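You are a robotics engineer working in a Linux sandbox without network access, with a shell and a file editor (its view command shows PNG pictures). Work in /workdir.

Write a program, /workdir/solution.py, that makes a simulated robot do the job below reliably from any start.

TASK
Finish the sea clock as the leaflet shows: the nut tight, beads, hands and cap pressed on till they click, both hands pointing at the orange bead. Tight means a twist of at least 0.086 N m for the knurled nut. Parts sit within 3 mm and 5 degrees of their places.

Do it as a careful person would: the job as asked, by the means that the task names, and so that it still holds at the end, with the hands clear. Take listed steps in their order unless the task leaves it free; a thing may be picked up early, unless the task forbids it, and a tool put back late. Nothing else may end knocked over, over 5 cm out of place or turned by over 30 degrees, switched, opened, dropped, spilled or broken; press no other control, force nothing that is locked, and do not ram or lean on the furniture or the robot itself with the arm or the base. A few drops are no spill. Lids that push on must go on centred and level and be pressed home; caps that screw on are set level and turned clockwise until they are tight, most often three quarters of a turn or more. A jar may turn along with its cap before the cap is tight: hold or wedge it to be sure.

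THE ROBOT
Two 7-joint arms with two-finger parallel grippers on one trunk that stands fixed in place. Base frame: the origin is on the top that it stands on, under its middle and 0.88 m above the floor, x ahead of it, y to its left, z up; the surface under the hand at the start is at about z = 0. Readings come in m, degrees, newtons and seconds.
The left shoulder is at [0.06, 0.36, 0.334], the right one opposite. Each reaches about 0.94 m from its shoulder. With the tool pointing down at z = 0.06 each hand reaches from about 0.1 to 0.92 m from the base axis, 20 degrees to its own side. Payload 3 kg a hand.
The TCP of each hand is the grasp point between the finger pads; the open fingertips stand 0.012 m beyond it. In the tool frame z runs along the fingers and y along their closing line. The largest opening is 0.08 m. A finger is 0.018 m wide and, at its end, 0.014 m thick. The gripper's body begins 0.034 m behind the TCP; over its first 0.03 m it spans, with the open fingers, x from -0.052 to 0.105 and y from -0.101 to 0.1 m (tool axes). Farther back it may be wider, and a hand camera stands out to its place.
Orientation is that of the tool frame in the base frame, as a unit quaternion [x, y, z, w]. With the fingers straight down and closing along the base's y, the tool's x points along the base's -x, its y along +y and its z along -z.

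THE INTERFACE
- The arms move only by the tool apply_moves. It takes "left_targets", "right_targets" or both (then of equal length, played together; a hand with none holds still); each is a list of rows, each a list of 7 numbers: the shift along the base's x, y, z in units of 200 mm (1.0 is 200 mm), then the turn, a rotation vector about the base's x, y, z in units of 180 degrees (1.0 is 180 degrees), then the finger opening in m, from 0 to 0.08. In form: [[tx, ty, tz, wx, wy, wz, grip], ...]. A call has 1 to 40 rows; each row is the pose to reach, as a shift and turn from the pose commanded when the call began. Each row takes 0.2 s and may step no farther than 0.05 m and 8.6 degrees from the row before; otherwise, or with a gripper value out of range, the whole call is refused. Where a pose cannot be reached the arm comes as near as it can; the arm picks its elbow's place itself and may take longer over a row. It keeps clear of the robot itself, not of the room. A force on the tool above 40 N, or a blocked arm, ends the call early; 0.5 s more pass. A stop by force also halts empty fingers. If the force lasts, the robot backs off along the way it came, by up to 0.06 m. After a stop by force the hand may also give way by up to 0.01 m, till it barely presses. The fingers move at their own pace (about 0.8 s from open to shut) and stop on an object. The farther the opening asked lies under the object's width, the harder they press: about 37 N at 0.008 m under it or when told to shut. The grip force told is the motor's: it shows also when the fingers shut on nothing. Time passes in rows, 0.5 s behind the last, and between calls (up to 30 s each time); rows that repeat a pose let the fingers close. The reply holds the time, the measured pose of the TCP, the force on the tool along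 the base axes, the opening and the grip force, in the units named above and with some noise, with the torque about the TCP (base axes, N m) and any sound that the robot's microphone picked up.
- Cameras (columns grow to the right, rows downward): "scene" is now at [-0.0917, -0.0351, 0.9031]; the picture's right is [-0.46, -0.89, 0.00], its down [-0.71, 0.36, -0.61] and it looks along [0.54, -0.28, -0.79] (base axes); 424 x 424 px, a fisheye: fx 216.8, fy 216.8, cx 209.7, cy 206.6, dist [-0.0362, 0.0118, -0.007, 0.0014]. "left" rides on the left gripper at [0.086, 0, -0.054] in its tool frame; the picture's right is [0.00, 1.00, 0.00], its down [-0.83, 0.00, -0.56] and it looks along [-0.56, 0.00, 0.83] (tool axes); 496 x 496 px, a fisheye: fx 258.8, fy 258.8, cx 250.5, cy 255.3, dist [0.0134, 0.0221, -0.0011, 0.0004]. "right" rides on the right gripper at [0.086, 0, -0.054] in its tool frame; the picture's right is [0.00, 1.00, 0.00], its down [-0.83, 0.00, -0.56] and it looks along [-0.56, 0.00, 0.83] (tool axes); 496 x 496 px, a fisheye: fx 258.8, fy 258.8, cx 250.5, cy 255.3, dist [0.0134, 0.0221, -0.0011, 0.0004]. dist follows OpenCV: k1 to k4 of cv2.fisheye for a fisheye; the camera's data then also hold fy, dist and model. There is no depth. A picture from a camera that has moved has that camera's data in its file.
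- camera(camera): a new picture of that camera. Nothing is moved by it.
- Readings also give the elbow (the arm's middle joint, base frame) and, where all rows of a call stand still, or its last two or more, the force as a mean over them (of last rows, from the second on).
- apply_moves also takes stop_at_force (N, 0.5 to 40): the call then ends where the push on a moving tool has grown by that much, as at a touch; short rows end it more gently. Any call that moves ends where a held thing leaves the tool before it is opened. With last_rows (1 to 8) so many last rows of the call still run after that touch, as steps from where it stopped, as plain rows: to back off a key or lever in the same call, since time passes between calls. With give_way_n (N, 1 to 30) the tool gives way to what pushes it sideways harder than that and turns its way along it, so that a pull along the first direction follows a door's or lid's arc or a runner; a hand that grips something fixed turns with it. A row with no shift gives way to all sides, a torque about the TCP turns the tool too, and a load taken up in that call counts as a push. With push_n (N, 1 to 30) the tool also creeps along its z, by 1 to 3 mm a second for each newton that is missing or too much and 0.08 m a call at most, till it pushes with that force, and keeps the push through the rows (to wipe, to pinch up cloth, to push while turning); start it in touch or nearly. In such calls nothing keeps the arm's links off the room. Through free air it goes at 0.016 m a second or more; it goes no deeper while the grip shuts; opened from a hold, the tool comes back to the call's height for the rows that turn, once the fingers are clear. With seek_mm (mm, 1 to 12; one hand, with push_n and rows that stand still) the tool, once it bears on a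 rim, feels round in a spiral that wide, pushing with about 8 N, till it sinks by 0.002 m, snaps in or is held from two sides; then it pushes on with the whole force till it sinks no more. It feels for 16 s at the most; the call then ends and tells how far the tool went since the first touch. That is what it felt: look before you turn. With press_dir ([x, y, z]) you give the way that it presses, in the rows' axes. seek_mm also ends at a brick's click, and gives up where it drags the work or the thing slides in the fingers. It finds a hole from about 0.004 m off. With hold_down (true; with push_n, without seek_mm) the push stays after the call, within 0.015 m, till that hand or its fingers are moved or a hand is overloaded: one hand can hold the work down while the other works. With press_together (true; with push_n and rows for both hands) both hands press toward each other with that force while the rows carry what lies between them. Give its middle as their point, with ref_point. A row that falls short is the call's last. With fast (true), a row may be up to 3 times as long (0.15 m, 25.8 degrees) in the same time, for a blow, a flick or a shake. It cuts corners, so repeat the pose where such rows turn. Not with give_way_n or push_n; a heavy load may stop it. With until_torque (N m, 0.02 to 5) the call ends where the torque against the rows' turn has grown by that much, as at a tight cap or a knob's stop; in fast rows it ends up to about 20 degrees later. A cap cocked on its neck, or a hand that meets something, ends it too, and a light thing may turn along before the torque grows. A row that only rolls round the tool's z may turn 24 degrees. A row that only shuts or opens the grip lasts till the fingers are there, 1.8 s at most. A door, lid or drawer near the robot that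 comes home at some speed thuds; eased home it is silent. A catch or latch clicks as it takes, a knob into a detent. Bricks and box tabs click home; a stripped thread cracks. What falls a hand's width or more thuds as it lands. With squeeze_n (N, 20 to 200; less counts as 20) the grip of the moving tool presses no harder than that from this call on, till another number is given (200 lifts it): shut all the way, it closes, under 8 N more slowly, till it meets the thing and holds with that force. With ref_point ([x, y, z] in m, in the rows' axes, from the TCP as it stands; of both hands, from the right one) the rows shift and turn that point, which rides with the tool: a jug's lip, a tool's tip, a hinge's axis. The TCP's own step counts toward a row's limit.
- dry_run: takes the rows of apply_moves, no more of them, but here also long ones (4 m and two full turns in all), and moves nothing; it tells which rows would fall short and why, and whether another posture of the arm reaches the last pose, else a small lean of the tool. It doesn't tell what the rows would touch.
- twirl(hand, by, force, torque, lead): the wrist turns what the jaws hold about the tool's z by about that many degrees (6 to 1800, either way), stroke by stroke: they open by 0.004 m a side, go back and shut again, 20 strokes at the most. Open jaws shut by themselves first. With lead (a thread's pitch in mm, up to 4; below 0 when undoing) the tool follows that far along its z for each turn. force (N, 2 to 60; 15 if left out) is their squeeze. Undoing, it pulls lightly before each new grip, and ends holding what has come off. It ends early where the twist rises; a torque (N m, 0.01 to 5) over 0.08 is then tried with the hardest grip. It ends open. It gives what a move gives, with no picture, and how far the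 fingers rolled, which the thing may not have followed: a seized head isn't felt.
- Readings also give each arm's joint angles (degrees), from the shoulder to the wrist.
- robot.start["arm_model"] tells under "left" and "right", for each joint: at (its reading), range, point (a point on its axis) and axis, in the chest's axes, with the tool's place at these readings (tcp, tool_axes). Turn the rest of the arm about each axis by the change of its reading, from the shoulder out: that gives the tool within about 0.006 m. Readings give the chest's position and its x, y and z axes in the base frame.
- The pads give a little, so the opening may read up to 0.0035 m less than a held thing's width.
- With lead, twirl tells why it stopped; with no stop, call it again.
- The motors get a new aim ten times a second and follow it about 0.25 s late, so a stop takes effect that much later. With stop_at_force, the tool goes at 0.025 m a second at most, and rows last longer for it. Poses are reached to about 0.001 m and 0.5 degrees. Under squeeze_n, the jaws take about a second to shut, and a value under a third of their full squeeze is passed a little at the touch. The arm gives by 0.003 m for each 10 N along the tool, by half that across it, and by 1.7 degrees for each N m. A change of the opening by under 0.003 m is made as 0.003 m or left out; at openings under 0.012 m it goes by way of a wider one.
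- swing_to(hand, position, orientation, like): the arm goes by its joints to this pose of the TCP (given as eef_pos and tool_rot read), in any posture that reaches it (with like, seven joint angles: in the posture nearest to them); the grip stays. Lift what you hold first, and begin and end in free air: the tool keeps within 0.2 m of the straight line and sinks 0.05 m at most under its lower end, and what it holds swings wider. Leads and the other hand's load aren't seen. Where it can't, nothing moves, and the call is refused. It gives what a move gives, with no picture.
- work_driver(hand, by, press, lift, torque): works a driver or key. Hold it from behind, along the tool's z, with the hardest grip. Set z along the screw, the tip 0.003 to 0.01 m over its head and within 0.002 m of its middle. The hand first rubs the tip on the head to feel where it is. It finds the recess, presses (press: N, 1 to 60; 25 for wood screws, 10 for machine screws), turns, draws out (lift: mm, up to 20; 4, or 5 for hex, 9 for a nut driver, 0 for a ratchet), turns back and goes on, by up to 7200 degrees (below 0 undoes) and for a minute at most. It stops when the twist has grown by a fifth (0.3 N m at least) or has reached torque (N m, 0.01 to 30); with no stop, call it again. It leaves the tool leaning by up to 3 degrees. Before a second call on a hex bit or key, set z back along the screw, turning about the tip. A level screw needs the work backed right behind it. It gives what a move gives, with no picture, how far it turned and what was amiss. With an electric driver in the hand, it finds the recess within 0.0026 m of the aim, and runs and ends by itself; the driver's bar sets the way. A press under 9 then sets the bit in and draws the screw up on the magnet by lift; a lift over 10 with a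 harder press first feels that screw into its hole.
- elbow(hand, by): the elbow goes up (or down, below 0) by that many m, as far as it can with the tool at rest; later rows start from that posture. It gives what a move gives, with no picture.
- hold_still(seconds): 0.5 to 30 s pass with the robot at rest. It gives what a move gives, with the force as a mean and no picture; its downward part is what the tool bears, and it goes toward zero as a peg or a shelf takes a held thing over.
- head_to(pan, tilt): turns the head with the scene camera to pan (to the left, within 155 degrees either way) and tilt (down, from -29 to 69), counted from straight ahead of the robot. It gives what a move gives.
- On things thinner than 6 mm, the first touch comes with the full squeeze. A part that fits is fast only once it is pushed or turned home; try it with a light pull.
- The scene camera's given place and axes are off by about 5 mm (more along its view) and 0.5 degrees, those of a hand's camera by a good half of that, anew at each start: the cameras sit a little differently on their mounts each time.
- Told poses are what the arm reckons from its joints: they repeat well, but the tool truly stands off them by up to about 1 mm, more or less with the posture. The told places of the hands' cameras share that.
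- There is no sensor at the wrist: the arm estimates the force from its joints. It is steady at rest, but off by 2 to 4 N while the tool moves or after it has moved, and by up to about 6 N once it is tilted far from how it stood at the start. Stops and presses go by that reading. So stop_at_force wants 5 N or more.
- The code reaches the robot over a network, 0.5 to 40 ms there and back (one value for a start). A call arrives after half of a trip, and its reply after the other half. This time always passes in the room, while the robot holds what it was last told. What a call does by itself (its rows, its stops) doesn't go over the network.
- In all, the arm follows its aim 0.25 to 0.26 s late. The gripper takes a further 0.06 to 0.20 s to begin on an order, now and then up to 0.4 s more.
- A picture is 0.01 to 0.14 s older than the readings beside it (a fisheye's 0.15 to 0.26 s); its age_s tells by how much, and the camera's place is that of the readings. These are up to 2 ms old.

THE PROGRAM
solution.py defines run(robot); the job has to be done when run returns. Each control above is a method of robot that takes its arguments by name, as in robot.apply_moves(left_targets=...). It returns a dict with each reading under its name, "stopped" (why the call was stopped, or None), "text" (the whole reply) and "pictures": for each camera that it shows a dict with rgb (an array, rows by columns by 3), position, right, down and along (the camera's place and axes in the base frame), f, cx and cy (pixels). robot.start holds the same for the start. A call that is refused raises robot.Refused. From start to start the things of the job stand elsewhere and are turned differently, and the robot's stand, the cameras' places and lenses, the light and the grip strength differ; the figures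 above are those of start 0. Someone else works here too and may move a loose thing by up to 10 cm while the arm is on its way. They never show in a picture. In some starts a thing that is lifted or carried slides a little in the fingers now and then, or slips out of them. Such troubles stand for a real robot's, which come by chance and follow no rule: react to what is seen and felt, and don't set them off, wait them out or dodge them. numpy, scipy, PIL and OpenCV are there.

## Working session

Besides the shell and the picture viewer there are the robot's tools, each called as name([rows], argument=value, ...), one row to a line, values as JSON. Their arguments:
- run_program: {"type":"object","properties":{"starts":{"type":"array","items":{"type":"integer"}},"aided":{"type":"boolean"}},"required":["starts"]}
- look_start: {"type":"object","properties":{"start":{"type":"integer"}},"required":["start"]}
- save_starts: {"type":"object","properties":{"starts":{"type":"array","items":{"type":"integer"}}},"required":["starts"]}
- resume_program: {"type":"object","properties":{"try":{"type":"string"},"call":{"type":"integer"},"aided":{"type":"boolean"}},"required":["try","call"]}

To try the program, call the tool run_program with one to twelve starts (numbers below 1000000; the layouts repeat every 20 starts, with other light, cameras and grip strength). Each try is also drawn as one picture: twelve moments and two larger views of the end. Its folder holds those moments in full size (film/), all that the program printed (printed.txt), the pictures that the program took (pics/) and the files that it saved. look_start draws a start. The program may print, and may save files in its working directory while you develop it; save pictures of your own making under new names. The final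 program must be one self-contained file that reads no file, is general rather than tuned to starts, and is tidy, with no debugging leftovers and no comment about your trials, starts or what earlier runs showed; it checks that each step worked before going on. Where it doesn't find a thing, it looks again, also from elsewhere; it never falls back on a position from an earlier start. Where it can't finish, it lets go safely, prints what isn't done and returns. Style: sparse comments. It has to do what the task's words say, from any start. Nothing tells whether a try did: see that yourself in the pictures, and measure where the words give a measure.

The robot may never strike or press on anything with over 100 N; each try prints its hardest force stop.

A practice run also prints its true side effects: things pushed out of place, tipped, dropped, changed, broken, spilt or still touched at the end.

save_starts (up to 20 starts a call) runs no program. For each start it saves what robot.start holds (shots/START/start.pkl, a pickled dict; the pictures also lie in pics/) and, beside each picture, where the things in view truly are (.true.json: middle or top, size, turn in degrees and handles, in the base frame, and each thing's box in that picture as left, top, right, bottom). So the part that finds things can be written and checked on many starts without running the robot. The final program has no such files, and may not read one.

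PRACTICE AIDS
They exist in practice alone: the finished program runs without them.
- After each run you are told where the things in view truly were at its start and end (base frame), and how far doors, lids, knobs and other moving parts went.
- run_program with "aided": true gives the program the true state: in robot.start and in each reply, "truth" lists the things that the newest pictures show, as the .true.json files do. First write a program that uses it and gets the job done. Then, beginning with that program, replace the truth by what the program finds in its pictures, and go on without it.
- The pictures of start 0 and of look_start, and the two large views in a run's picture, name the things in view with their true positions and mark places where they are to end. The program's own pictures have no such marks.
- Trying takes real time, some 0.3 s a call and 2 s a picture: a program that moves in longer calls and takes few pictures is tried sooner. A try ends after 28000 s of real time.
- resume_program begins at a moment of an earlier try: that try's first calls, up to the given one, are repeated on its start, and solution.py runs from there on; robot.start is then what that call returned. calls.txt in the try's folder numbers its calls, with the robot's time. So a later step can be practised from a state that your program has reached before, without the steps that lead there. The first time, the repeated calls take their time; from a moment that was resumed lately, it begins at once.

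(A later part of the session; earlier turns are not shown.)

```bash
cd /workdir && ls && wc -l src/* && cat build.sh final.sh && cat src/r_job.py
```

```text
build.sh
dev
final.sh
log.txt
pics
runs
shots
solution.py
src
start0
   64 src/a_head.py
   87 src/b_view.py
   44 src/c_chain.py
  118 src/d_clock.py
  110 src/e_room.py
  158 src/f_parts.py
  164 src/g_scene.py
  184 src/m_arm.py
  159 src/n_plan.py
  187 src/p_eyes.py
  290 src/r_job.py
 1565 total
#!/bin/bash
cd /workdir; cat src/[a-y]_*.py dev/spy.py dev/${1:-main}.py > solution.py; python -c "import solution"
#!/bin/bash
cd /workdir; cat src/[a-y]_*.py | grep -v '^ *log(' > solution.py; python -c "import solution"


LOOSE = {WASHER: 0.003, NUT: 0.006}  # m over its seat at which a part that is no push fit is let go
TWIST = 0.14  # N m


class Job:
    """Puts the parts on one by one; every action is followed by a look at what it did."""

    def __init__(self, robot):
        self.watch, self.refusal = Watch(robot), robot.Refused
        self.scene = self.planner = self.held = None
        self.brought = False

    @property
    def arm(self):
        return self.watch.arm

    def go_over(self, pose):
        """Travels to above the pose and makes sure that the way down is in reach."""
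        arm = self.arm
        above = pose._replace(p=at_height(pose.p, TRAVEL_Z))
        if not (arm.travel(above, self.scene.room()) and arm.can_follow(arm.rows(pose.p))):
            self.planner.shunned.append((arm, pose))
            raise Setback('the arm does not get there')

    def pick(self, plan):
        self.watch.use(plan.arm)
        arm, grasp, scene = plan.arm, plan.grasp, self.scene
        part, p = grasp.part, grasp.pose.p
        log('PICK', arm.hand, part, np.round(p * 1000, 1), grasp.pose[1:], 'END', np.round(plan.end.p * 1000, 1), plan.end[1:])
        arm.open(grasp.opening)
        self.go_over(grasp.pose)
        arm.lift(p[2] + 0.036)
        view = arm.look()
        score, centre, _ = fit_part(part.kind, [view], part.centre, [part.ground], 0.004, part.axis[None])
        trust = np.array([0.5 * ramp(unit(view.eye - centre)[2], 0.5, 0.7), 1, 0]) * (score > CLEAR)
        log('NEAR', '%.2f' % score, np.round((centre - part.centre) @ turn(UP, grasp.pose.yaw) * 1000, 1), np.round(trust, 1))
        if part.score > CLEAR and score < 0.25:
            scene.parts = []
            raise Setback('it is no longer there')
        axes = turn(UP, grasp.pose.yaw)
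        p = p + axes @ (trust * ((centre - part.centre) @ axes))
        arm.move(p + 0.017 * UP)
        flat_washer = part.kind is WASHER and abs(part.ground - PEG_Z) > 0.002
        if arm.move(p - 0.003 * flat_washer * UP, step=0.003, stop_at_force=7) and arm.pos[2] > p[2] + 0.003:
            self.planner.shunned.append((arm, grasp.pose))
            scene.parts = []
            raise Setback('something is under the fingers')
        if not arm.shut(20 if part.kind is WASHER else 60):
            scene.pass_over(part)
            raise Setback('the fingers shut on nothing')
        self.held = grasp
        scene.parts.remove(part)
        if part.kind is WASHER and not flat_washer:
            scene.peg = part.centre
        arm.lift(TRAVEL_Z, step=0.01)

    def let_go(self):
        self.arm.open(self.held.opening)
        self.held = None
        self.arm.lift(TRAVEL_Z, step=0.01)

    def put_down(self, end):
        arm, grasp = self.arm, self.held
        self.go_over(end)
        arm.move(end.p + 0.016 * UP)
        arm.move(end.p, step=0.002, stop_at_force=6)
        centre = end.p + grasp.turned(*end[1:]) @ (grasp.part.centre - grasp.pose.p)
        self.let_go()
        blade = None if grasp.part.blade is None else grasp.turned(*end[1:]) @ grasp.part.blade
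        self.scene.parts.append(Part(grasp.part.kind, 2.0, centre, UP, blade))

    def fetch(self, seat):
        """Takes the seat's part, by way of the board where it has to be stood up or passed to the other arm."""
        for _ in range(10):
            part = self.watch.find(seat.kind)
            plan = self.planner.to_seat(part, seat)
            if plan:
                self.pick(plan)
                return plan.end
            plan = self.planner.to_board(part, seat)
            if plan:
                self.pick(plan)
                self.put_down(plan.end)
            else:
                self.scene.pass_over(part)
                if part.score > CLEAR:
                    raise Setback('no arm can take it where it lies')
        raise Setback('it does not come to stand upright')

    def place(self, seat):
        end, scene = self.fetch(seat), self.scene
        self.go_over(end)
        self.brought = True
        if not self.watch.track(self.arm.look()):
            self.watch.find_clock()
            self.go_over(self.held.bringing(seat.centre(scene.clock), *end[1:]))
        if seat.kind.blade:
            self.point_blade(seat)
        home = self.arm.aim + seat.centre(scene.clock) - self.held.carried(self.arm)
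        self.arm.move(at_height(home, TRAVEL_Z))
        self.arm.move(home + (seat.top - seat.rise + 0.003) * UP, step=0.012)
        self.lower(seat, home)

    def point_blade(self, seat):
        """Rolls the held hand about its hub until the blade points at twelve o'clock."""
        arm = self.arm
        for _ in range(3):
            view, hub = arm.look(), self.held.carried(arm)
            self.watch.track(view)
            noon = self.scene.clock.noon
            score, blade = fit_blade(seat.kind, [view], hub - BLADE_DROP * UP, [0], noon + np.arange(-60, 60, 3))
            off = wrap(bearing(blade) - noon)
            log('POINT %.2f %.1f' % (score, off))
            if score < 0.4:
                raise Setback('its blade does not show')
            if abs(off) > 0.5:
                arm.move(hub + turn(UP, -off) @ (arm.aim - hub), roll=-off, rate=5)
            if abs(off) < 3:
                return
        raise Setback('it does not follow the fingers')

    def lower(self, seat, home):
        """Feels the held part down its pin, presses it as hard as the grip safely can if it is a push fit, and lets go."""
        arm, loose = self.arm, home[2] + LOOSE.get(seat.kind, 0.0018)
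        arm.move(at_height(home, loose), step=0.002, stop_at_force=6)
        if seat.kind.blade and 'snap' not in arm.heard:
            self.point_blade(seat)
        stuck = loose + (0.004 if seat.kind is NUT else 0.0015)
        for options in ({}, {'seek_mm': 3}, {'seek_mm': 3}):
            if arm.pos[2] > stuck:
                arm.push(**options)
        if 'snap' not in arm.heard:
            if flat_distance(arm.pos, home) > 0.004:
                self.watch.track(arm.look(), 0.012, 12)
            astray = flat_distance(self.held.carried(arm), seat.foot(self.scene.clock)) > 0.006
            if astray or arm.pos[2] > max(stuck, home[2] + max(seat.top - seat.rise - 0.003, 0.004)):
                raise Setback('it does not find its pin')
        if seat.kind not in LOOSE and arm.pos[2] < stuck:
            arm.press(13, home[2] - 0.0018)
        self.let_go()

    def stand_over(self, seat, rise, opening):
        """Goes above a part on its seat, with the clock fitted afresh; gives the grasp that would take it."""
        pitch, yaws = self.planner.stances(seat)
        arm, scene = next(iter(yaws)), self.scene

        def grasp():
            return Grasp(Part(seat.kind, 1, seat.centre(scene.clock) + rise * UP), yaws[arm][0], pitch, floor=FACE_Z)

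        self.watch.use(arm)
        arm.open(opening)
        if flat_distance(arm.aim, grasp().pose.p) > 0.002 or np.abs(arm.aim_R - attitude(yaws[arm][0], pitch)).max() > 0.02:
            self.go_over(grasp().pose)
            if not self.watch.track(arm.look()):
                self.watch.find_clock()
                self.go_over(grasp().pose)
        arm.move(at_height(grasp().pose.p, TRAVEL_Z))
        return grasp()

    def take_again(self, seat, rise):
        grasp = self.stand_over(seat, rise, 2 * seat.kind.radius + 0.01)
        self.arm.move(grasp.pose.p + 0.016 * UP)
        self.arm.move(grasp.pose.p, step=0.003, stop_at_force=7)
        self.held = grasp
        if not self.arm.shut(60):
            raise Setback('the fingers shut on nothing')
        return grasp.pose.p - rise * UP

    def press(self, seat, rise, force, slack):
        """Presses on the part with the fingertips, which straddle the spindle; tells whether it feels home."""
        grasp = self.stand_over(seat, rise, 0.012 if seat.kind is NUT else 0.008 if seat.kind.blade else 0.0)
        top = seat.centre(self.scene.clock)[2] + seat.kind.height / 2 + tip_depth(grasp.pose.pitch)
        # Where the clock overhangs the board, its rim first sinks to the cloth.
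        sinks = BOARD_Z * (self.scene.board.inset(grasp.pose.p) < 0)
        self.arm.move(at_height(grasp.pose.p, top + max(rise, 0.002) + 0.008), step=0.012)
        self.arm.lift(top - 0.002, step=0.002, stop_at_force=6)
        felt = self.arm.press(force, top - 0.005 - sinks)
        log('FELT', felt and round(1000 * (felt - top), 1))
        self.arm.lift(top + 0.003, step=0.001)
        self.arm.lift(TRAVEL_Z, step=0.008)
        return felt is not None and felt < top + slack

    def screw(self, seat, rise):
        """Runs the nut down its thread and tightens it; tells whether it took the twist and sits on the washer."""
        self.take_again(seat, rise)
        for _ in range(5):
            if self.arm.twirl(900, torque=0.06)['stopped']:
                break
        tight = 'torque' in (self.arm.twirl(24, torque=TWIST)['stopped'] or '')
        self.let_go()
        return tight and self.press(seat, 0.006, 8, 0.002)

    def look_at_seat(self, seat):
        """How far the part stands over its seat, or None if it is not on its pin, and how far a hand points off."""
        scene, readings = self.scene, []
        for attempt in range(3):
            centre = seat.centre(scene.clock)
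            if attempt or flat_distance(self.arm.aim, centre) > 0.01:
                view = self.watch.glance(centre, 0.085 * heading(scene.clock.noon + 90 + 120 * attempt))
            else:
                view = self.arm.look()
            if view and self.watch.track(view):
                rises = np.arange(seat.rise - 0.004, seat.top + 0.001, 0.0003)
                score, rise = fit_on_pin(seat.kind, view, seat.foot(scene.clock), rises)
                rise, off = rise - seat.rise, 0.0
                log('SEAT', seat, '%.2f' % score, np.round(rise * 1000, 1))
                if seat.kind.blade:
                    fit, blade = fit_blade(seat.kind, [view], seat.centre(scene.clock) + (rise - BLADE_DROP) * UP)
                    score, off = min(score, fit), wrap(bearing(blade) - scene.clock.noon)
                    log('BLADE %.2f %.1f' % (fit, off))
                if score > 0.4:
                    if abs(off) < 2.5:
                        return rise, off
                    readings.append((rise, off))
            elif attempt:
                self.watch.find_clock()
        return sorted(readings, key=lambda reading: reading[1])[len(readings) // 2] if readings else (None, 0.0)

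    def mount(self, seat):
        """Looks at the seat and does what is still wanting there, until the part is fast."""
        fast = upset = self.brought = False
        for _ in range(14):
            try:
                if upset:
                    self.recover(seat)
                    upset = False
                rise, off = self.look_at_seat(seat) if self.brought else (None, 0.0)
                if rise is None:
                    fast, self.brought = seat.kind is WASHER, False
                    self.place(seat)
                elif abs(off) > 3 and not fast:
                    self.take_again(seat, rise)
                    self.held.part.blade = heading(self.scene.clock.noon + off)
                    raise Setback('it sits askew')
                elif rise > {WASHER: 0.0025, NUT: 0.009}.get(seat.kind, 0.006):
                    self.lower(seat, self.take_again(seat, rise))
                elif not fast:
                    fast = self.screw(seat, rise) if seat.kind is NUT else self.press(seat, rise, 29, 0.001)
                elif abs(off) > 5:
                    raise Failed(f'it points {off:.0f} degrees off')
                else:
                    return
            except (Setback, self.refusal) as setback:
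                print(f'{seat}: {setback}')
                log('SETBACK', seat, setback)
                upset = True
            fast = fast or seat.kind is not NUT and any('snap' in arm.heard for arm in self.watch.arms)
            for arm in self.watch.arms:
                arm.heard = ''
        raise Failed('it would not go on')

    def recover(self, seat):
        """Sets down what the hand holds and lifts the hand clear."""
        arm = self.arm
        if arm.holding:
            end = self.planner.lay_down(arm, self.held, self.held.pose.pitch, self.planner.free_spots(self.held.part, seat))
            if end:
                self.put_down(end)
        elif self.held:
            self.scene.parts = []
        self.held = None
        arm.open(max(arm.grip, 0.03))
        arm.lift(max(arm.aim[2], TRAVEL_Z), step=0.012)

    def run(self):
        self.scene = self.watch.begin()
        self.planner = Planner(self.watch)
        while self.scene.to_do:
            log('=========', self.scene.to_do[0])
            self.mount(self.scene.to_do[0])
            self.scene.to_do.pop(0)

    def withdraw(self):
        if self.scene:
            if self.scene.to_do:
                self.recover(self.scene.to_do[0])
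            self.arm.travel(self.arm.rest, self.scene.room())


def run(robot):
    job = Job(robot)
    for step in (job.run, job.withdraw):
        try:
            step()
        except Exception as trouble:
            print('Stopped:', trouble)
    to_do = job.scene.to_do if job.scene else SEATS
    print('Not done: ' + ', '.join(map(str, to_do)) if to_do else 'The clock is finished.')
```

```bash
cd /workdir && cat src/a_head.py src/m_arm.py
```

```text
"""Finishes the sea clock: washer, nut, four hour beads, both hands and the cap."""
import time
from collections import namedtuple
from functools import cache
from itertools import combinations, pairwise, permutations, product

import cv2
import numpy as np
from scipy import ndimage
from scipy.optimize import least_squares
from scipy.spatial.transform import Rotation

UP = np.array([0.0, 0.0, 1.0])
DOWN = np.diag([-1.0, 1.0, -1.0])
Pose = namedtuple('Pose', 'p yaw pitch', defaults=(0.0, 0.0))


class Failed(Exception):
    """A step cannot be finished."""


class Setback(Exception):
    """An attempt went wrong and may be repeated."""


def turn(axis, degrees):
    return cv2.Rodrigues(np.asarray(axis, float) * np.radians(degrees))[0]


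def rotvec(R):
    return Rotation.from_matrix(R).as_rotvec(degrees=True)


def attitude(yaw, pitch=0.0):
    """Fingers down; at yaw 0 the camera is on the robot's side, and pitch raises it."""
    return turn(UP, yaw) @ turn([0, 1, 0], pitch) @ DOWN


def unit(v):
    return v / np.linalg.norm(v, axis=-1, keepdims=True)


def ramp(x, start, end):
    return np.clip((x - start) / (end - start), 0, 1)


def heading(degrees):
    return np.array([np.cos(np.radians(degrees)), np.sin(np.radians(degrees)), 0.0])


def bearing(v):
    return float(np.degrees(np.arctan2(v[1], v[0])))


def wrap(degrees, period=360.0):
    return (degrees + period / 2) % period - period / 2


def at_height(p, z):
    return np.array([p[0], p[1], z])


def flat_distance(a, b):
    return float(np.hypot(a[0] - b[0], a[1] - b[1]))


TRAVEL_Z = 0.115
GIVE = 0.0003  # m for each newton along the tool
EYE = np.array([0.086, 0.0, -0.054])


class Arm:
    """One arm with its gripper and camera."""

    def __init__(self, robot, hand):
        self.robot, self.hand, self.chain = robot, hand, Chain(robot.start, hand)
        self.mount, self.wood, self.calibrated = np.zeros(7), WOOD, False
        self.holding, self.heard = False, ''
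        self.read(robot.start)
        self.aim, self.aim_R, self.grip = self.pos, self.R, min(self.width, 0.08)
        self.trail, self.rest = [], Pose(at_height(self.chain.shoulder + [0.24, 0, 0], 0.62))

    @property
    def pose(self):
        return Pose(self.aim, bearing(self.aim_R[:, 1]) - 90, np.degrees(np.arcsin(self.aim_R[2, 0])))

    def read(self, reply):
        self.pos, self.q, self.force = (np.array(reply[f'{self.hand}_{key}']) for key in ('eef_pos', 'joint angles', 'force'))
        self.R = Rotation.from_quat(reply[f'{self.hand}_tool_rot']).as_matrix()
        self.width = reply[f'{self.hand}_grip_width']
        self.heard += ''.join(line for line in reply['text'].splitlines() if line.startswith('heard'))

    def arrive(self, reply, p, R):
        self.read(reply)
        self.aim, self.aim_R = (self.pos, self.R) if reply['stopped'] else (p, R)
        if self.holding and (self.width < 0.008 or 'left the tool' in (reply['stopped'] or '')):
            self.holding = False
            raise Setback('it slipped out of the fingers')
        return reply['stopped']

    def swing(self, p, R, q):
        """Goes by the joints to a pose near the angles q; where that is declined, by rows along the same path."""
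        try:
            reply = self.robot.swing_to(hand=self.hand, position=p.tolist(), like=q.tolist(),
                                        orientation=Rotation.from_matrix(R).as_quat().tolist())
        except self.robot.Refused:
            path = [self.chain.forward(x)[:2] for x in np.linspace(self.q, q, 33)[1:-1]] + [(p, R)]
            rows = [[*(a - self.aim) / 0.2, *rotvec(A @ self.aim_R.T) / 180, self.grip] for a, A in path]
            if not self.can_follow(rows):
                return False
            reply = self.robot.apply_moves(**{f'{self.hand}_targets': rows})
        return not self.arrive(reply, p, R)

    def rows(self, p, roll=0.0, step=0.02, rate=20.0):
        n = int(max(1, np.ceil(np.linalg.norm(p - self.aim) / step), np.ceil(abs(roll) / rate)))
        whole = np.r_[(p - self.aim) / 0.2, 0, 0, roll / 180]
        return [(whole * k / n).tolist() + [self.grip] for k in range(1, n + 1)]

    def move(self, p, roll=0.0, step=0.02, rate=20.0, hold=0, **options):
        """Goes straight to p, rolling about the upright; tells why it stopped, if it did."""
        rows = self.rows(p, roll, step, rate)
        reply = self.robot.apply_moves(**{f'{self.hand}_targets': rows + rows[-1:] * hold}, **options)
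        return self.arrive(reply, p, turn(UP, roll) @ self.aim_R)

    def push(self, **options):
        self.move(self.aim, hold=2, push_n=8, press_dir=[0, 0, -1], **options)
        self.aim = self.pos - 8 * GIVE * UP

    def press(self, force, lowest):
        """Presses down step by step until it clicks or bears the force; gives the height there, or None at lowest."""
        for _ in range(26):
            firm = 'snap' in self.heard or self.force[2] > force
            if firm or self.pos[2] < lowest:
                break
            self.move(self.aim - 0.001 * UP)
        reached = self.pos[2]
        self.lift(reached + 0.0005 + max(self.force[2], 0) / 15000)
        return reached if firm else None

    def twirl(self, by, torque):
        self.holding = False
        reply = self.robot.twirl(hand=self.hand, by=by, torque=torque, force=15, lead=1.0)
        self.read(reply)
        self.aim, self.aim_R, self.grip = self.pos, self.R, self.width
        return reply

    def lift(self, z, **options):
        return self.move(at_height(self.aim, z), **options)

    def can_follow(self, rows):
        return 'every row is in reach' in self.robot.dry_run(**{f'{self.hand}_targets': rows})['text']

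    def open(self, width):
        changed, self.grip, self.holding = width != self.grip, width, False
        if changed:
            self.move(self.aim)

    def shut(self, squeeze):
        self.grip = 0.0
        self.move(self.aim, squeeze_n=squeeze)
        self.holding = self.width > 0.008
        return self.holding

    def look(self):
        time.sleep(0.3)
        picture = self.robot.camera(camera=self.hand)['pictures'][self.hand]
        hidden = self.pos + fingers(self.width) @ self.R.T
        return View(picture, self.mount, [hidden] if self.holding else np.split(hidden, 2), self.wood)

    def link_gap(self, q, room):
        _, _, points, axes = self.chain.forward(q)
        elbow, wrist = (points[k] + np.outer([-0.06, 0, 0.06], axes[k]) for k in (3, 5))
        return room.distances(np.vstack([elbow, wrist, (elbow + wrist)[1] / 2])).min() - 0.055

    def gap(self, q, room):
        return min(*room.gaps(*self.chain.forward(q)[:2], self.width), self.link_gap(q, room))

    def route(self, pose, room):
        """Joint angles that lead to the pose clear of the room, by two stops at most, or None."""
        stops = [self.q, self.chain.inverse(*pose)]
        if stops[1] is None:
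            return None

        @cache
        def clear(i, j):
            a, b = stops[i], stops[j]
            least = min(0.012, self.gap(a, room) - 0.002, self.gap(b, room) - 0.002)
            floors = np.linspace(least, max(least, 0), 2 + int(np.abs(b - a).max() / 6))
            return all(self.gap(q, room) > floor for q, floor in zip(np.linspace(a, b, len(floors)), floors))

        def length(path):
            return sum(np.linalg.norm((stops[i] - stops[j]) * [2, 2, 2, 2, 1, 1, 0.5]) + 20 for i, j in pairwise((0, *path, 1)))

        if clear(0, 1):
            return stops[1:]
        places = [room.board.at(0.02, y, z) for y in (-0.2, 0, 0.2) for z in (0.16, 0.33)]
        ways = [Pose(p, yaw) for p in places for yaw in (self.pose.yaw, pose.yaw, 0)]
        ways += [way._replace(p=way.p + 0.05 * UP) for way in (pose, self.pose)]
        postures = self.trail + [self.chain.inverse(*way) for way in ways]
        stops += [q for q in postures if q is not None and self.gap(q, room) > 0.012]
        for path in sorted((path for n in (1, 2) for path in permutations(range(2, len(stops)), n)), key=length):
            if clear(path[-1], 1) and clear(0, path[0]) and clear(path[0], path[-1]):
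                return [stops[k] for k in (*path, 1)]
        return None

    def travel(self, pose, room):
        """Rises clear of the work and swings to the pose; tells whether it got there."""
        if self.aim[2] < TRAVEL_Z - 0.001:
            self.lift(TRAVEL_Z, step=0.012)
        stops = self.route(pose, room)
        for goal in stops or []:
            self.trail = self.trail[-2:] + [self.q]
            legs = max(np.linalg.norm(self.chain.forward(goal)[0] - self.pos) / 0.3, np.abs(goal - self.q).max() / 130)
            for q in np.linspace(self.q, goal, 2 + int(legs))[1:]:
                last = np.allclose(q, stops[-1])
                if not self.swing(*((pose.p, attitude(*pose[1:])) if last else self.chain.forward(q)[:2]), q):
                    return False
        return bool(stops)

    def can_be(self, pose, room, opening, finger_gap, body_gap):
        """Whether the hand fits at the pose and can come down to it from the height of travel."""
        if any(np.array(room.gaps(pose.p, attitude(*pose[1:]), opening)) < [finger_gap, body_gap]):
            return False
        postures = (self.chain.inverse(at_height(pose.p, z), *pose[1:]) for z in {pose.p[2], max(pose.p[2], TRAVEL_Z)})
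        return all(q is not None and self.link_gap(q, room) > body_gap - 0.004 for q in postures)

    def look_from(self, poses, room):
        """A picture from the first of the poses that can be reached, or None."""
        for pose in poses:
            if self.can_be(pose, room, self.width, 0.014, 0.014) and self.travel(pose, room):
                return self.look()
        return None

    def lookouts(self, p, board, aside):
        """Poses that show p, those with the camera straight above p + aside first."""
        now, choices = self.pose.yaw, []
        inward = at_height(board.at(0, np.clip(board.local(p)[1], -0.18, 0.18)) - p - aside, 0)
        inward /= np.linalg.norm(inward) + 0.01
        for pull, yaw, pitch in product((0.0, 0.02, 0.04, 0.07, 0.1), range(0, 360, 15), (0, 20)):
            R = attitude(yaw, pitch)
            tcp = at_height(p + aside + pull * inward - R @ EYE, TRAVEL_Z)
            x, y, z = (p - tcp) @ R - EYE
            if -0.85 < x / z < 0.15 and abs(y / z) < 0.8:
                choices.append((pull + abs(wrap(yaw - now)) / 2e4 + pitch / 4e3, Pose(tcp, yaw, pitch)))
        return [pose for _, pose in sorted(choices, key=lambda choice: choice[0])]

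    def look_at(self, p, room, aside=(0.0, 0.0, 0.0)):
        return self.look_from(self.lookouts(p, room.board, aside), room)
```

```bash
cd /workdir && cat src/n_plan.py src/p_eyes.py
```

```text
PITCHES = (0, 15, -15, 30, -23, 45, -29)
YAWS, ROLLS = range(-180, 180, 15), range(-180, 180, 5)
# A hand's hub is eight-sided: it keeps its direction in the fingers only when it is taken by its flats.
FLATS = (-157.5, -22.5, 22.5, 157.5)
FINGER_GAP, BODY_GAP = 0.0008, 0.004
Plan = namedtuple('Plan', 'arm grasp end')


def tip_depth(pitch):
    """How far the lowest corner of a finger lies under the TCP."""
    return 0.012 * np.cos(np.radians(pitch)) + 0.009 * abs(np.sin(np.radians(pitch)))


class Grasp:
    """A way to take a part from above; shift moves the fingers along their width."""

    def __init__(self, part, yaw, pitch, shift=0.0, floor=0.0):
        toe = min(0.0035 if part.upright and not pitch else 0.002, part.kind.height - 0.0045)
        z = max(part.ground + toe, floor + 0.0012) + tip_depth(pitch)
        sure = part.upright and part.score > CLEAR
        self.part, self.opening = part, round(float(np.hypot(2 * part.kind.radius, 0 if sure else part.kind.height)) + 0.008, 3)
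        self.pose = Pose(at_height(part.centre, z) + shift * heading(yaw), yaw, pitch)

    def turned(self, yaw, pitch):
        return attitude(yaw, pitch) @ attitude(*self.pose[1:]).T

    def bringing(self, centre, yaw, pitch):
        """The hand's pose with the part's middle at centre."""
        return Pose(centre + self.turned(yaw, pitch) @ (self.pose.p - self.part.centre), yaw, pitch)

    def carried(self, arm):
        """Where the part's middle is in that arm's hand."""
        return arm.aim + arm.aim_R @ attitude(*self.pose[1:]).T @ (self.part.centre - self.pose.p)

    def awkwardness(self, pitch):
        """Let go at that pitch, the part should drop onto its foot, or else lie on its side rather than tumble."""
        up = (self.turned(0, pitch) @ self.part.axis)[2]
        lean = np.degrees(np.arccos(np.clip(up if self.part.kind.domed or self.part.kind.blade else abs(up), -1, 1)))
        return lean / 20 if lean < 38 else 4 + abs(lean - 90) / 10


class Planner:
    """Chooses arms and poses; those that have failed are shunned."""

    def __init__(self, watch):
        self.watch, self.scene, self.shunned = watch, watch.scene, []

    def fits(self, arm, pose, room, opening):
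        return (not any(arm is other and flat_distance(pose.p, bad.p) < 0.01 and abs(wrap(pose.yaw - bad.yaw)) < 20
                        and pose.pitch == bad.pitch for other, bad in self.shunned)
                and arm.can_be(pose, room, opening, FINGER_GAP, BODY_GAP))

    def grasps(self, part, pitches):
        """(cost, grasp) for each way to take the part that leaves room for the hand, the best first."""
        room, found = self.scene.room(but=part.centre), []
        floors = [z for z in (0, BOARD_Z, FACE_Z) if part.ground - 0.0085 < z < max(part.centre[2], part.ground + 0.004)]
        lying = abs(part.axis[2]) < 0.98
        base = bearing(part.blade if part.blade is not None else part.axis if lying else heading(0))
        rolls, shifts = ROLLS if part.blade is None else FLATS, (0.0, 0.003, -0.003, 0.006, -0.006)
        for roll, pitch, shift, floor in product(rolls, pitches, shifts, floors):
            grasp = Grasp(part, base + roll, pitch, shift, floor)
            finger_gap, body_gap = room.gaps(grasp.pose.p, attitude(base + roll, pitch), grasp.opening)
            if finger_gap > FINGER_GAP and body_gap > BODY_GAP:
                skew = abs(wrap(roll, 180)) * lying
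                cost = min(skew, 105 - skew) / 12 + abs(pitch) / 60 + (shift / 0.004) ** 2
                cost += max(floor - part.ground, 0) / 0.002
                found.append((cost - min(finger_gap, 0.003) / 0.002 - min(body_gap, 0.02) / 0.008, grasp))
        now = self.watch.arm.pose.yaw
        return sorted(found, key=lambda f: f[0] + abs(wrap(f[1].pose.yaw - now)) / 1000)

    def stances(self, seat):
        """The most upright pitch at which a seat can be worked, and the yaws open to each arm, the best first."""
        clock = self.scene.clock
        part, room = Part(seat.kind, 1, seat.centre(clock)), self.scene.room(but=seat.centre(clock))

        def cost(pose):
            R = attitude(*pose[1:])
            return flat_distance(pose.p + R @ EYE, clock.centre) - 8 * min(room.gaps(pose.p, R, 0.03)[1], 0.025)

        for pitch in PITCHES:
            grasps = [Grasp(part, yaw, pitch, floor=clock.centre[2]) for yaw in YAWS]
            grasps.sort(key=lambda grasp: cost(grasp.pose) + abs(grasp.pose.yaw) / 2e4)
            yaws = {arm: [g.pose.yaw for g in grasps if self.fits(arm, g.pose, room, g.opening)]
                    for arm in self.watch.by_turns()}
            if any(yaws.values()):
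                return pitch, {arm: ways for arm, ways in yaws.items() if ways}
        raise Failed('no arm can get at its place')

    def to_seat(self, part, seat):
        """A plan that takes the part straight to its seat, or None."""
        pitch, yaws = self.stances(seat)
        centre, room = seat.centre(self.scene.clock), self.scene.room(but=part.centre)
        grasps = self.grasps(part, [pitch]) if part.upright and part.score > CLEAR else []
        pointed = part.blade is not None
        if pointed:
            grasps = [(cost, grasp) for cost, grasp in grasps if heading(grasp.pose.yaw) @ part.blade < 0]
        for best in (1, 99):
            for arm in yaws:
                for cost, grasp in grasps:
                    if cost < grasps[0][0] + best and self.fits(arm, grasp.pose, room, grasp.opening):
                        for yaw in [grasp.pose.yaw + self.scene.clock.noon - bearing(part.blade)] if pointed else yaws[arm]:
                            end = grasp.bringing(centre, yaw, pitch)
                            if self.fits(arm, end._replace(p=end.p + 0.003 * UP), self.scene.room(but=centre), grasp.opening):
                                return Plan(arm, grasp, end)
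        return None

    def free_spots(self, part, seat):
        """Places on the board from which the seat's arm could take the part, the roomiest first."""
        pitch, takers = self.stances(seat)
        board, posts = self.scene.board, self.scene.room(but=part.centre).posts
        spots = [board.at(x, y) for x in np.arange(-0.06, 0.061, 0.02) for y in np.arange(-0.25, 0.251, 0.02)]
        space = [(np.linalg.norm(posts[:, :2] - spot[:2], axis=1) - posts[:, 2]).min() for spot in spots]
        order = np.argsort([abs(board.local(spot)[0]) / 8 + flat_distance(spot, seat.centre(self.scene.clock)) / 15
                            - min(gap, 0.06) for spot, gap in zip(spots, space)])

        def well_in_reach(spot, chain):
            spare = 0.015 * np.sign(flat_distance(spot, chain.shoulder) - 0.5) * unit(spot - chain.shoulder)
            return chain.inverse(at_height(spot, TRAVEL_Z) + spare, 0, pitch) is not None

        return [spots[k] for k in order if space[k] > 0.025 and any(well_in_reach(spots[k], arm.chain) for arm in takers)][:25]

    def can_raise(self, part, room):
        """Whether there is room to take a lying part with the hand leaning far enough to stand it up."""
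        grasps = [Grasp(part, bearing(part.axis), 45), Grasp(part, bearing(-part.axis), -29)]
        return any(arm.can_be(g.pose, room, g.opening, FINGER_GAP, 0.012) for g in grasps for arm in self.watch.arms)

    def lay_down(self, arm, grasp, pitch, spots):
        """A pose in which the arm can set the part down at one of the spots, or None."""
        part, room = grasp.part, self.scene.room(but=grasp.part.centre)
        for spot, yaw in product(spots, (90, -90, 0, 45, -45, 135, -135, 180)):
            Q = grasp.turned(yaw, pitch)
            laid = Part(part.kind, 1, spot + (part.kind.depth(Q @ part.axis) + 0.0005) * UP, Q @ part.axis,
                        None if part.blade is None else Q @ part.blade)
            end = grasp.bringing(laid.centre, yaw, pitch)
            end = end._replace(p=at_height(end.p, max(end.p[2], BOARD_Z + tip_depth(pitch) + 0.001)))
            blade = at_height(laid.centre, BOARD_Z + 0.004) + (laid.along_blade() - laid.centre) * [1, 1, 0]
            if (room.distances(blade) > 0.003).all() and room.gaps(end.p, attitude(yaw, pitch), 0.03)[1] > BODY_GAP:
                if self.fits(arm, end, room, grasp.opening) and (laid.axis[2] > 0.7 or self.can_raise(laid, room)):
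                    return end
        return None

    def to_board(self, part, seat):
        """A plan that sets the part down on the board, as nearly upright as can be, or None."""
        spots, room = self.free_spots(part, seat), self.scene.room(but=part.centre)
        options = [(cost + grasp.awkwardness(pitch) + abs(pitch) / 60, grasp, pitch)
                   for cost, grasp in self.grasps(part, PITCHES) for pitch in PITCHES]
        able = {}
        for _, grasp, pitch in sorted(options, key=lambda option: option[0]):
            for arm in self.watch.by_turns():
                if (arm, grasp) not in able:
                    able[arm, grasp] = self.fits(arm, grasp.pose, room, grasp.opening)
                if able[arm, grasp] and able.get((arm, pitch), True):
                    end = self.lay_down(arm, grasp, pitch, spots)
                    if end:
                        return Plan(arm, grasp, end)
                    able[arm, pitch] = False
        return None


class Watch:
    """Chooses the working arm and keeps the scene up to date with its camera."""

    def __init__(self, robot):
        self.arms = [Arm(robot, 'right'), Arm(robot, 'left')]
        self.arm, self.scene, self.surveys = self.arms[0], None, 0

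    def begin(self):
        """Finds the clock and the board."""
        for arm in self.arms:
            arm.move(arm.aim + [-0.03, 0, 0.06])
            arm.move(np.array([0.3, arm.aim[1], arm.aim[2] + 0.04]), step=0.03)
        idle = self.arms[1]
        idle.swing(idle.rest.p, attitude(0), idle.chain.inverse(*idle.rest))
        clock, view = self.overlook()
        guesses = [Board(p, 0) for p in grid(clock.centre + [0.012, 0, 0], 0.11, 0.12, 0.012).reshape(-1, 3)]
        board = fit_board([view], guesses, 0.014)
        if board is None:
            raise Failed('the board was not found')
        self.scene = Scene(board, clock)
        self.calibrate()
        view.correct(self.arm.mount)
        self.scene.board = fit_board([view], [board], 0.008) or board
        return self.scene

    def overlook(self):
        """Looks for the clock from high up."""
        arm = self.arm
        for y in (0.0, 0.08, -0.08, 0.15, -0.15):
            for _ in range(2):
                p = np.array([0.3, y, 0.3])
                q = arm.chain.inverse(p, 0, 25)
                if q is None or not arm.swing(p, attitude(0, 25), q):
                    break
                view = arm.look()
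                clock = spot_clock(view)
                if clock is None:
                    break
                y, before = np.clip(clock.centre[1], -0.15, 0.15), y
                if abs(y - before) < 0.1:
                    return clock, view
        raise Failed('the clock was not found')

    def calibrate(self):
        """Finds how the camera sits on the hand, from the clock's dots as they show from all round."""
        arm, scene = self.arm, self.scene
        arm.open(0.08)
        shifts = sorted(grid(0 * UP, 0.1, 0.1, 0.02).reshape(-1, 3), key=np.linalg.norm)
        for _ in range(3):
            centre, out = scene.clock.centre, bearing(scene.clock.centre - arm.chain.shoulder)
            views = []
            for roll, pitch, side in ((-60, 0, 0), (-15, 30, 0), (-5, 0, 1), (5, 0, -1), (60, 30, 0), (100, 0, 0), (180, 0, 0)):
                yaw = out + arm.chain.sense * roll
                p = at_height(centre, TRAVEL_Z + pitch / 2000) + pitch / 1500 * heading(yaw) + 0.06 * side * heading(yaw + 90)
                views += filter(None, [arm.look_from([Pose(p + shift, yaw, pitch) for shift in shifts], scene.room())])
            fit = fit_mount(views, centre, arm.mount)
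            if fit:
                scene.clock, arm.mount = fit
                arm.wood, arm.calibrated = scene.wood(views), True
                log('WOOD', np.round(arm.wood, 2))
                return
            self.search_clock()
        raise Failed('the clock does not show clearly')

    def use(self, arm):
        if arm is not self.arm:
            if not self.arm.travel(self.arm.rest, self.scene.room()):
                raise Failed(f'the {self.arm.hand} arm cannot make way')
            self.arm = arm
        if not arm.calibrated:
            self.calibrate()

    def by_turns(self):
        return sorted(self.arms, key=lambda arm: arm is not self.arm)

    def survey(self, attempt=0):
        """Pictures the board from a zigzag of places, later also the cloth at its ends, and lists the parts."""
        self.surveys += 1
        if self.surveys > 16:
            raise Failed('a part stays out of sight')
        self.find_clock()
        board, room, views = self.scene.board, self.scene.room(), []
        spots = [(0.0 if (k + attempt) % 2 else 0.05, y) for k, y in enumerate(np.linspace(-0.26, 0.26, 11))]
        for arm in self.by_turns():
            for x, y in spots[::1 if self.arm.aim[1] < board.centre[1] else -1]:
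                poses = [Pose(board.at(x + dx, y, 0.135), 0, pitch + more)
                         for pitch in [0 if x else 20] for more, dx in ((0, 0), (10, 0.01), (10, 0.03))]
                if any(arm.can_be(pose, room, 0.08, 0.014, 0.014) for pose in poses):
                    self.use(arm)
                    arm.open(0.08)
                    views.append(arm.look_from(poses, room))
                    spots.remove((x, y))
        for y, x in product((-0.33, 0.33), (-0.15, -0.08, -0.01, 0.06)) if attempt else ():
            views.append(self.glance(board.at(x, y)))
        self.scene.scan([view for view in views if view])
        log('SCAN', *['\n      %s' % part for part in self.scene.parts[:14]])

    def glance(self, p, aside=(0.0, 0.0, 0.0)):
        """A close picture of p, if possible by an arm that can also work there, or None."""
        def handy(arm):
            out = bearing(p - arm.chain.shoulder)
            return all(arm.chain.inverse(at_height(p, z), out) is not None for z in (p[2], TRAVEL_Z))

        for arm in sorted(self.by_turns(), key=handy, reverse=True):
            room = self.scene.room()
            if any(arm.can_be(pose, room, 0.08, 0.014, 0.014) for pose in arm.lookouts(p, room.board, aside)):
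                self.use(arm)
                arm.open(0.08)
                view = arm.look_at(p, self.scene.room(), aside)
                if view:
                    return view
        return None

    def inspect(self, guess, desperate):
        """What lies at a guessed part's place, seen from close by, or None."""
        scene, colour, p = self.scene, guess.kind.colour, guess.centre
        views = [self.glance(p)]
        if views[0] is None:
            return None
        part = scene.measure(colour, views, p, 0.009, rough=guess.blade is not None)
        plain = part.upright and part.score > 0.6 and part.ground > 0.005 and scene.board.inset(part.centre) > 0.007
        if colour == 'pale' or not plain:
            p, inward = part.centre if part.score > CLEAR else p, bearing(scene.board.centre - p)
            views += filter(None, [self.arm.look_at(p, scene.room(), 0.075 * heading(inward + a)) for a in (-110, 0, 110)])
            part = scene.measure(colour, views, p, 0.007)
        log('INSPECT', guess.kind.name, np.round(guess.centre * 1000), '%.2f' % guess.score, '->', part)
        if part.score > CLEAR:
            return part
        if colour != 'pale':
            return part if desperate and part.score > FAINT else None
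        odd = scene.standing_out(views, grid(at_height(part.centre, 0), 0.03, 0.03, 0.001))
        log('  odd', odd[26:35, 26:35].max(), np.median(odd))
        if part.score > FAINT + 0.05 or scene.board.inset(part.centre) < 0 and odd[26:35, 26:35].max() > 0.3 + np.median(odd):
            return Part(WHITE, FAINT, at_height(part.centre, part.ground + WHITE.height / 2))
        return None

    def find(self, kind):
        """A loose part of that kind, or a pale thing on the cloth that may be one."""
        scene = self.scene
        for attempt in range(4):
            if attempt or not scene.parts:
                self.survey(attempt)
            guesses = [part for part in scene.parts if part.kind.colour == kind.colour]
            for guess in sorted(guesses, key=lambda part: (part.score < CLEAR, part.kind is not kind, -part.score)):
                part = self.inspect(guess, attempt > 1)
                scene.parts.remove(guess)
                if part:
                    scene.parts.append(part)
                    if part.kind is kind or part.score < CLEAR:
                        return part
                elif guess.score > 0.6 and not attempt:
                    break
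                elif attempt < 2:
                    scene.mirages.append(guess.centre)
        scene.mirages = []
        raise Setback('it was not found')

    def track(self, view, reach=0.005, twist=5):
        """Fits the clock afresh to a view; tells whether it showed well enough for that."""
        clock = self.scene.clock
        for reach, twist in ((reach, twist), (0.002, 1.5)):
            dots = find_dots(view, clock, reach, twist)
            if len(dots) < 4:
                log('TRACK few dots', len(dots))
                return False
            clock, _, misses = fit_clock([(view, dots)], clock)
        log('TRACK', np.round(clock.centre * 1000, 2), round(clock.noon, 2), np.round(misses, 1))
        if (misses < 0.8).sum() < 4:
            return False
        self.scene.clock = clock
        return True

    def search_clock(self):
        high = [Pose(np.array([0.3, np.clip(self.scene.clock.centre[1], -y, y), 0.3]), 0, 25) for y in (0.15, 0)]
        view = self.arm.look_from(high, self.scene.room())
        self.scene.clock = view and spot_clock(view) or self.scene.clock

    def find_clock(self):
        """Looks at the clock from above, and from high up if it is no longer in its place."""
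        for aside in (0 * UP, 0.04 * heading(0), 0.04 * heading(120), 0.04 * heading(240)):
            view = self.arm.look_at(self.scene.clock.centre, self.scene.room(), aside)
            if view and self.track(view, 0.012, 12):
                return
            self.search_clock()
        raise Failed('the clock was lost from sight')
```

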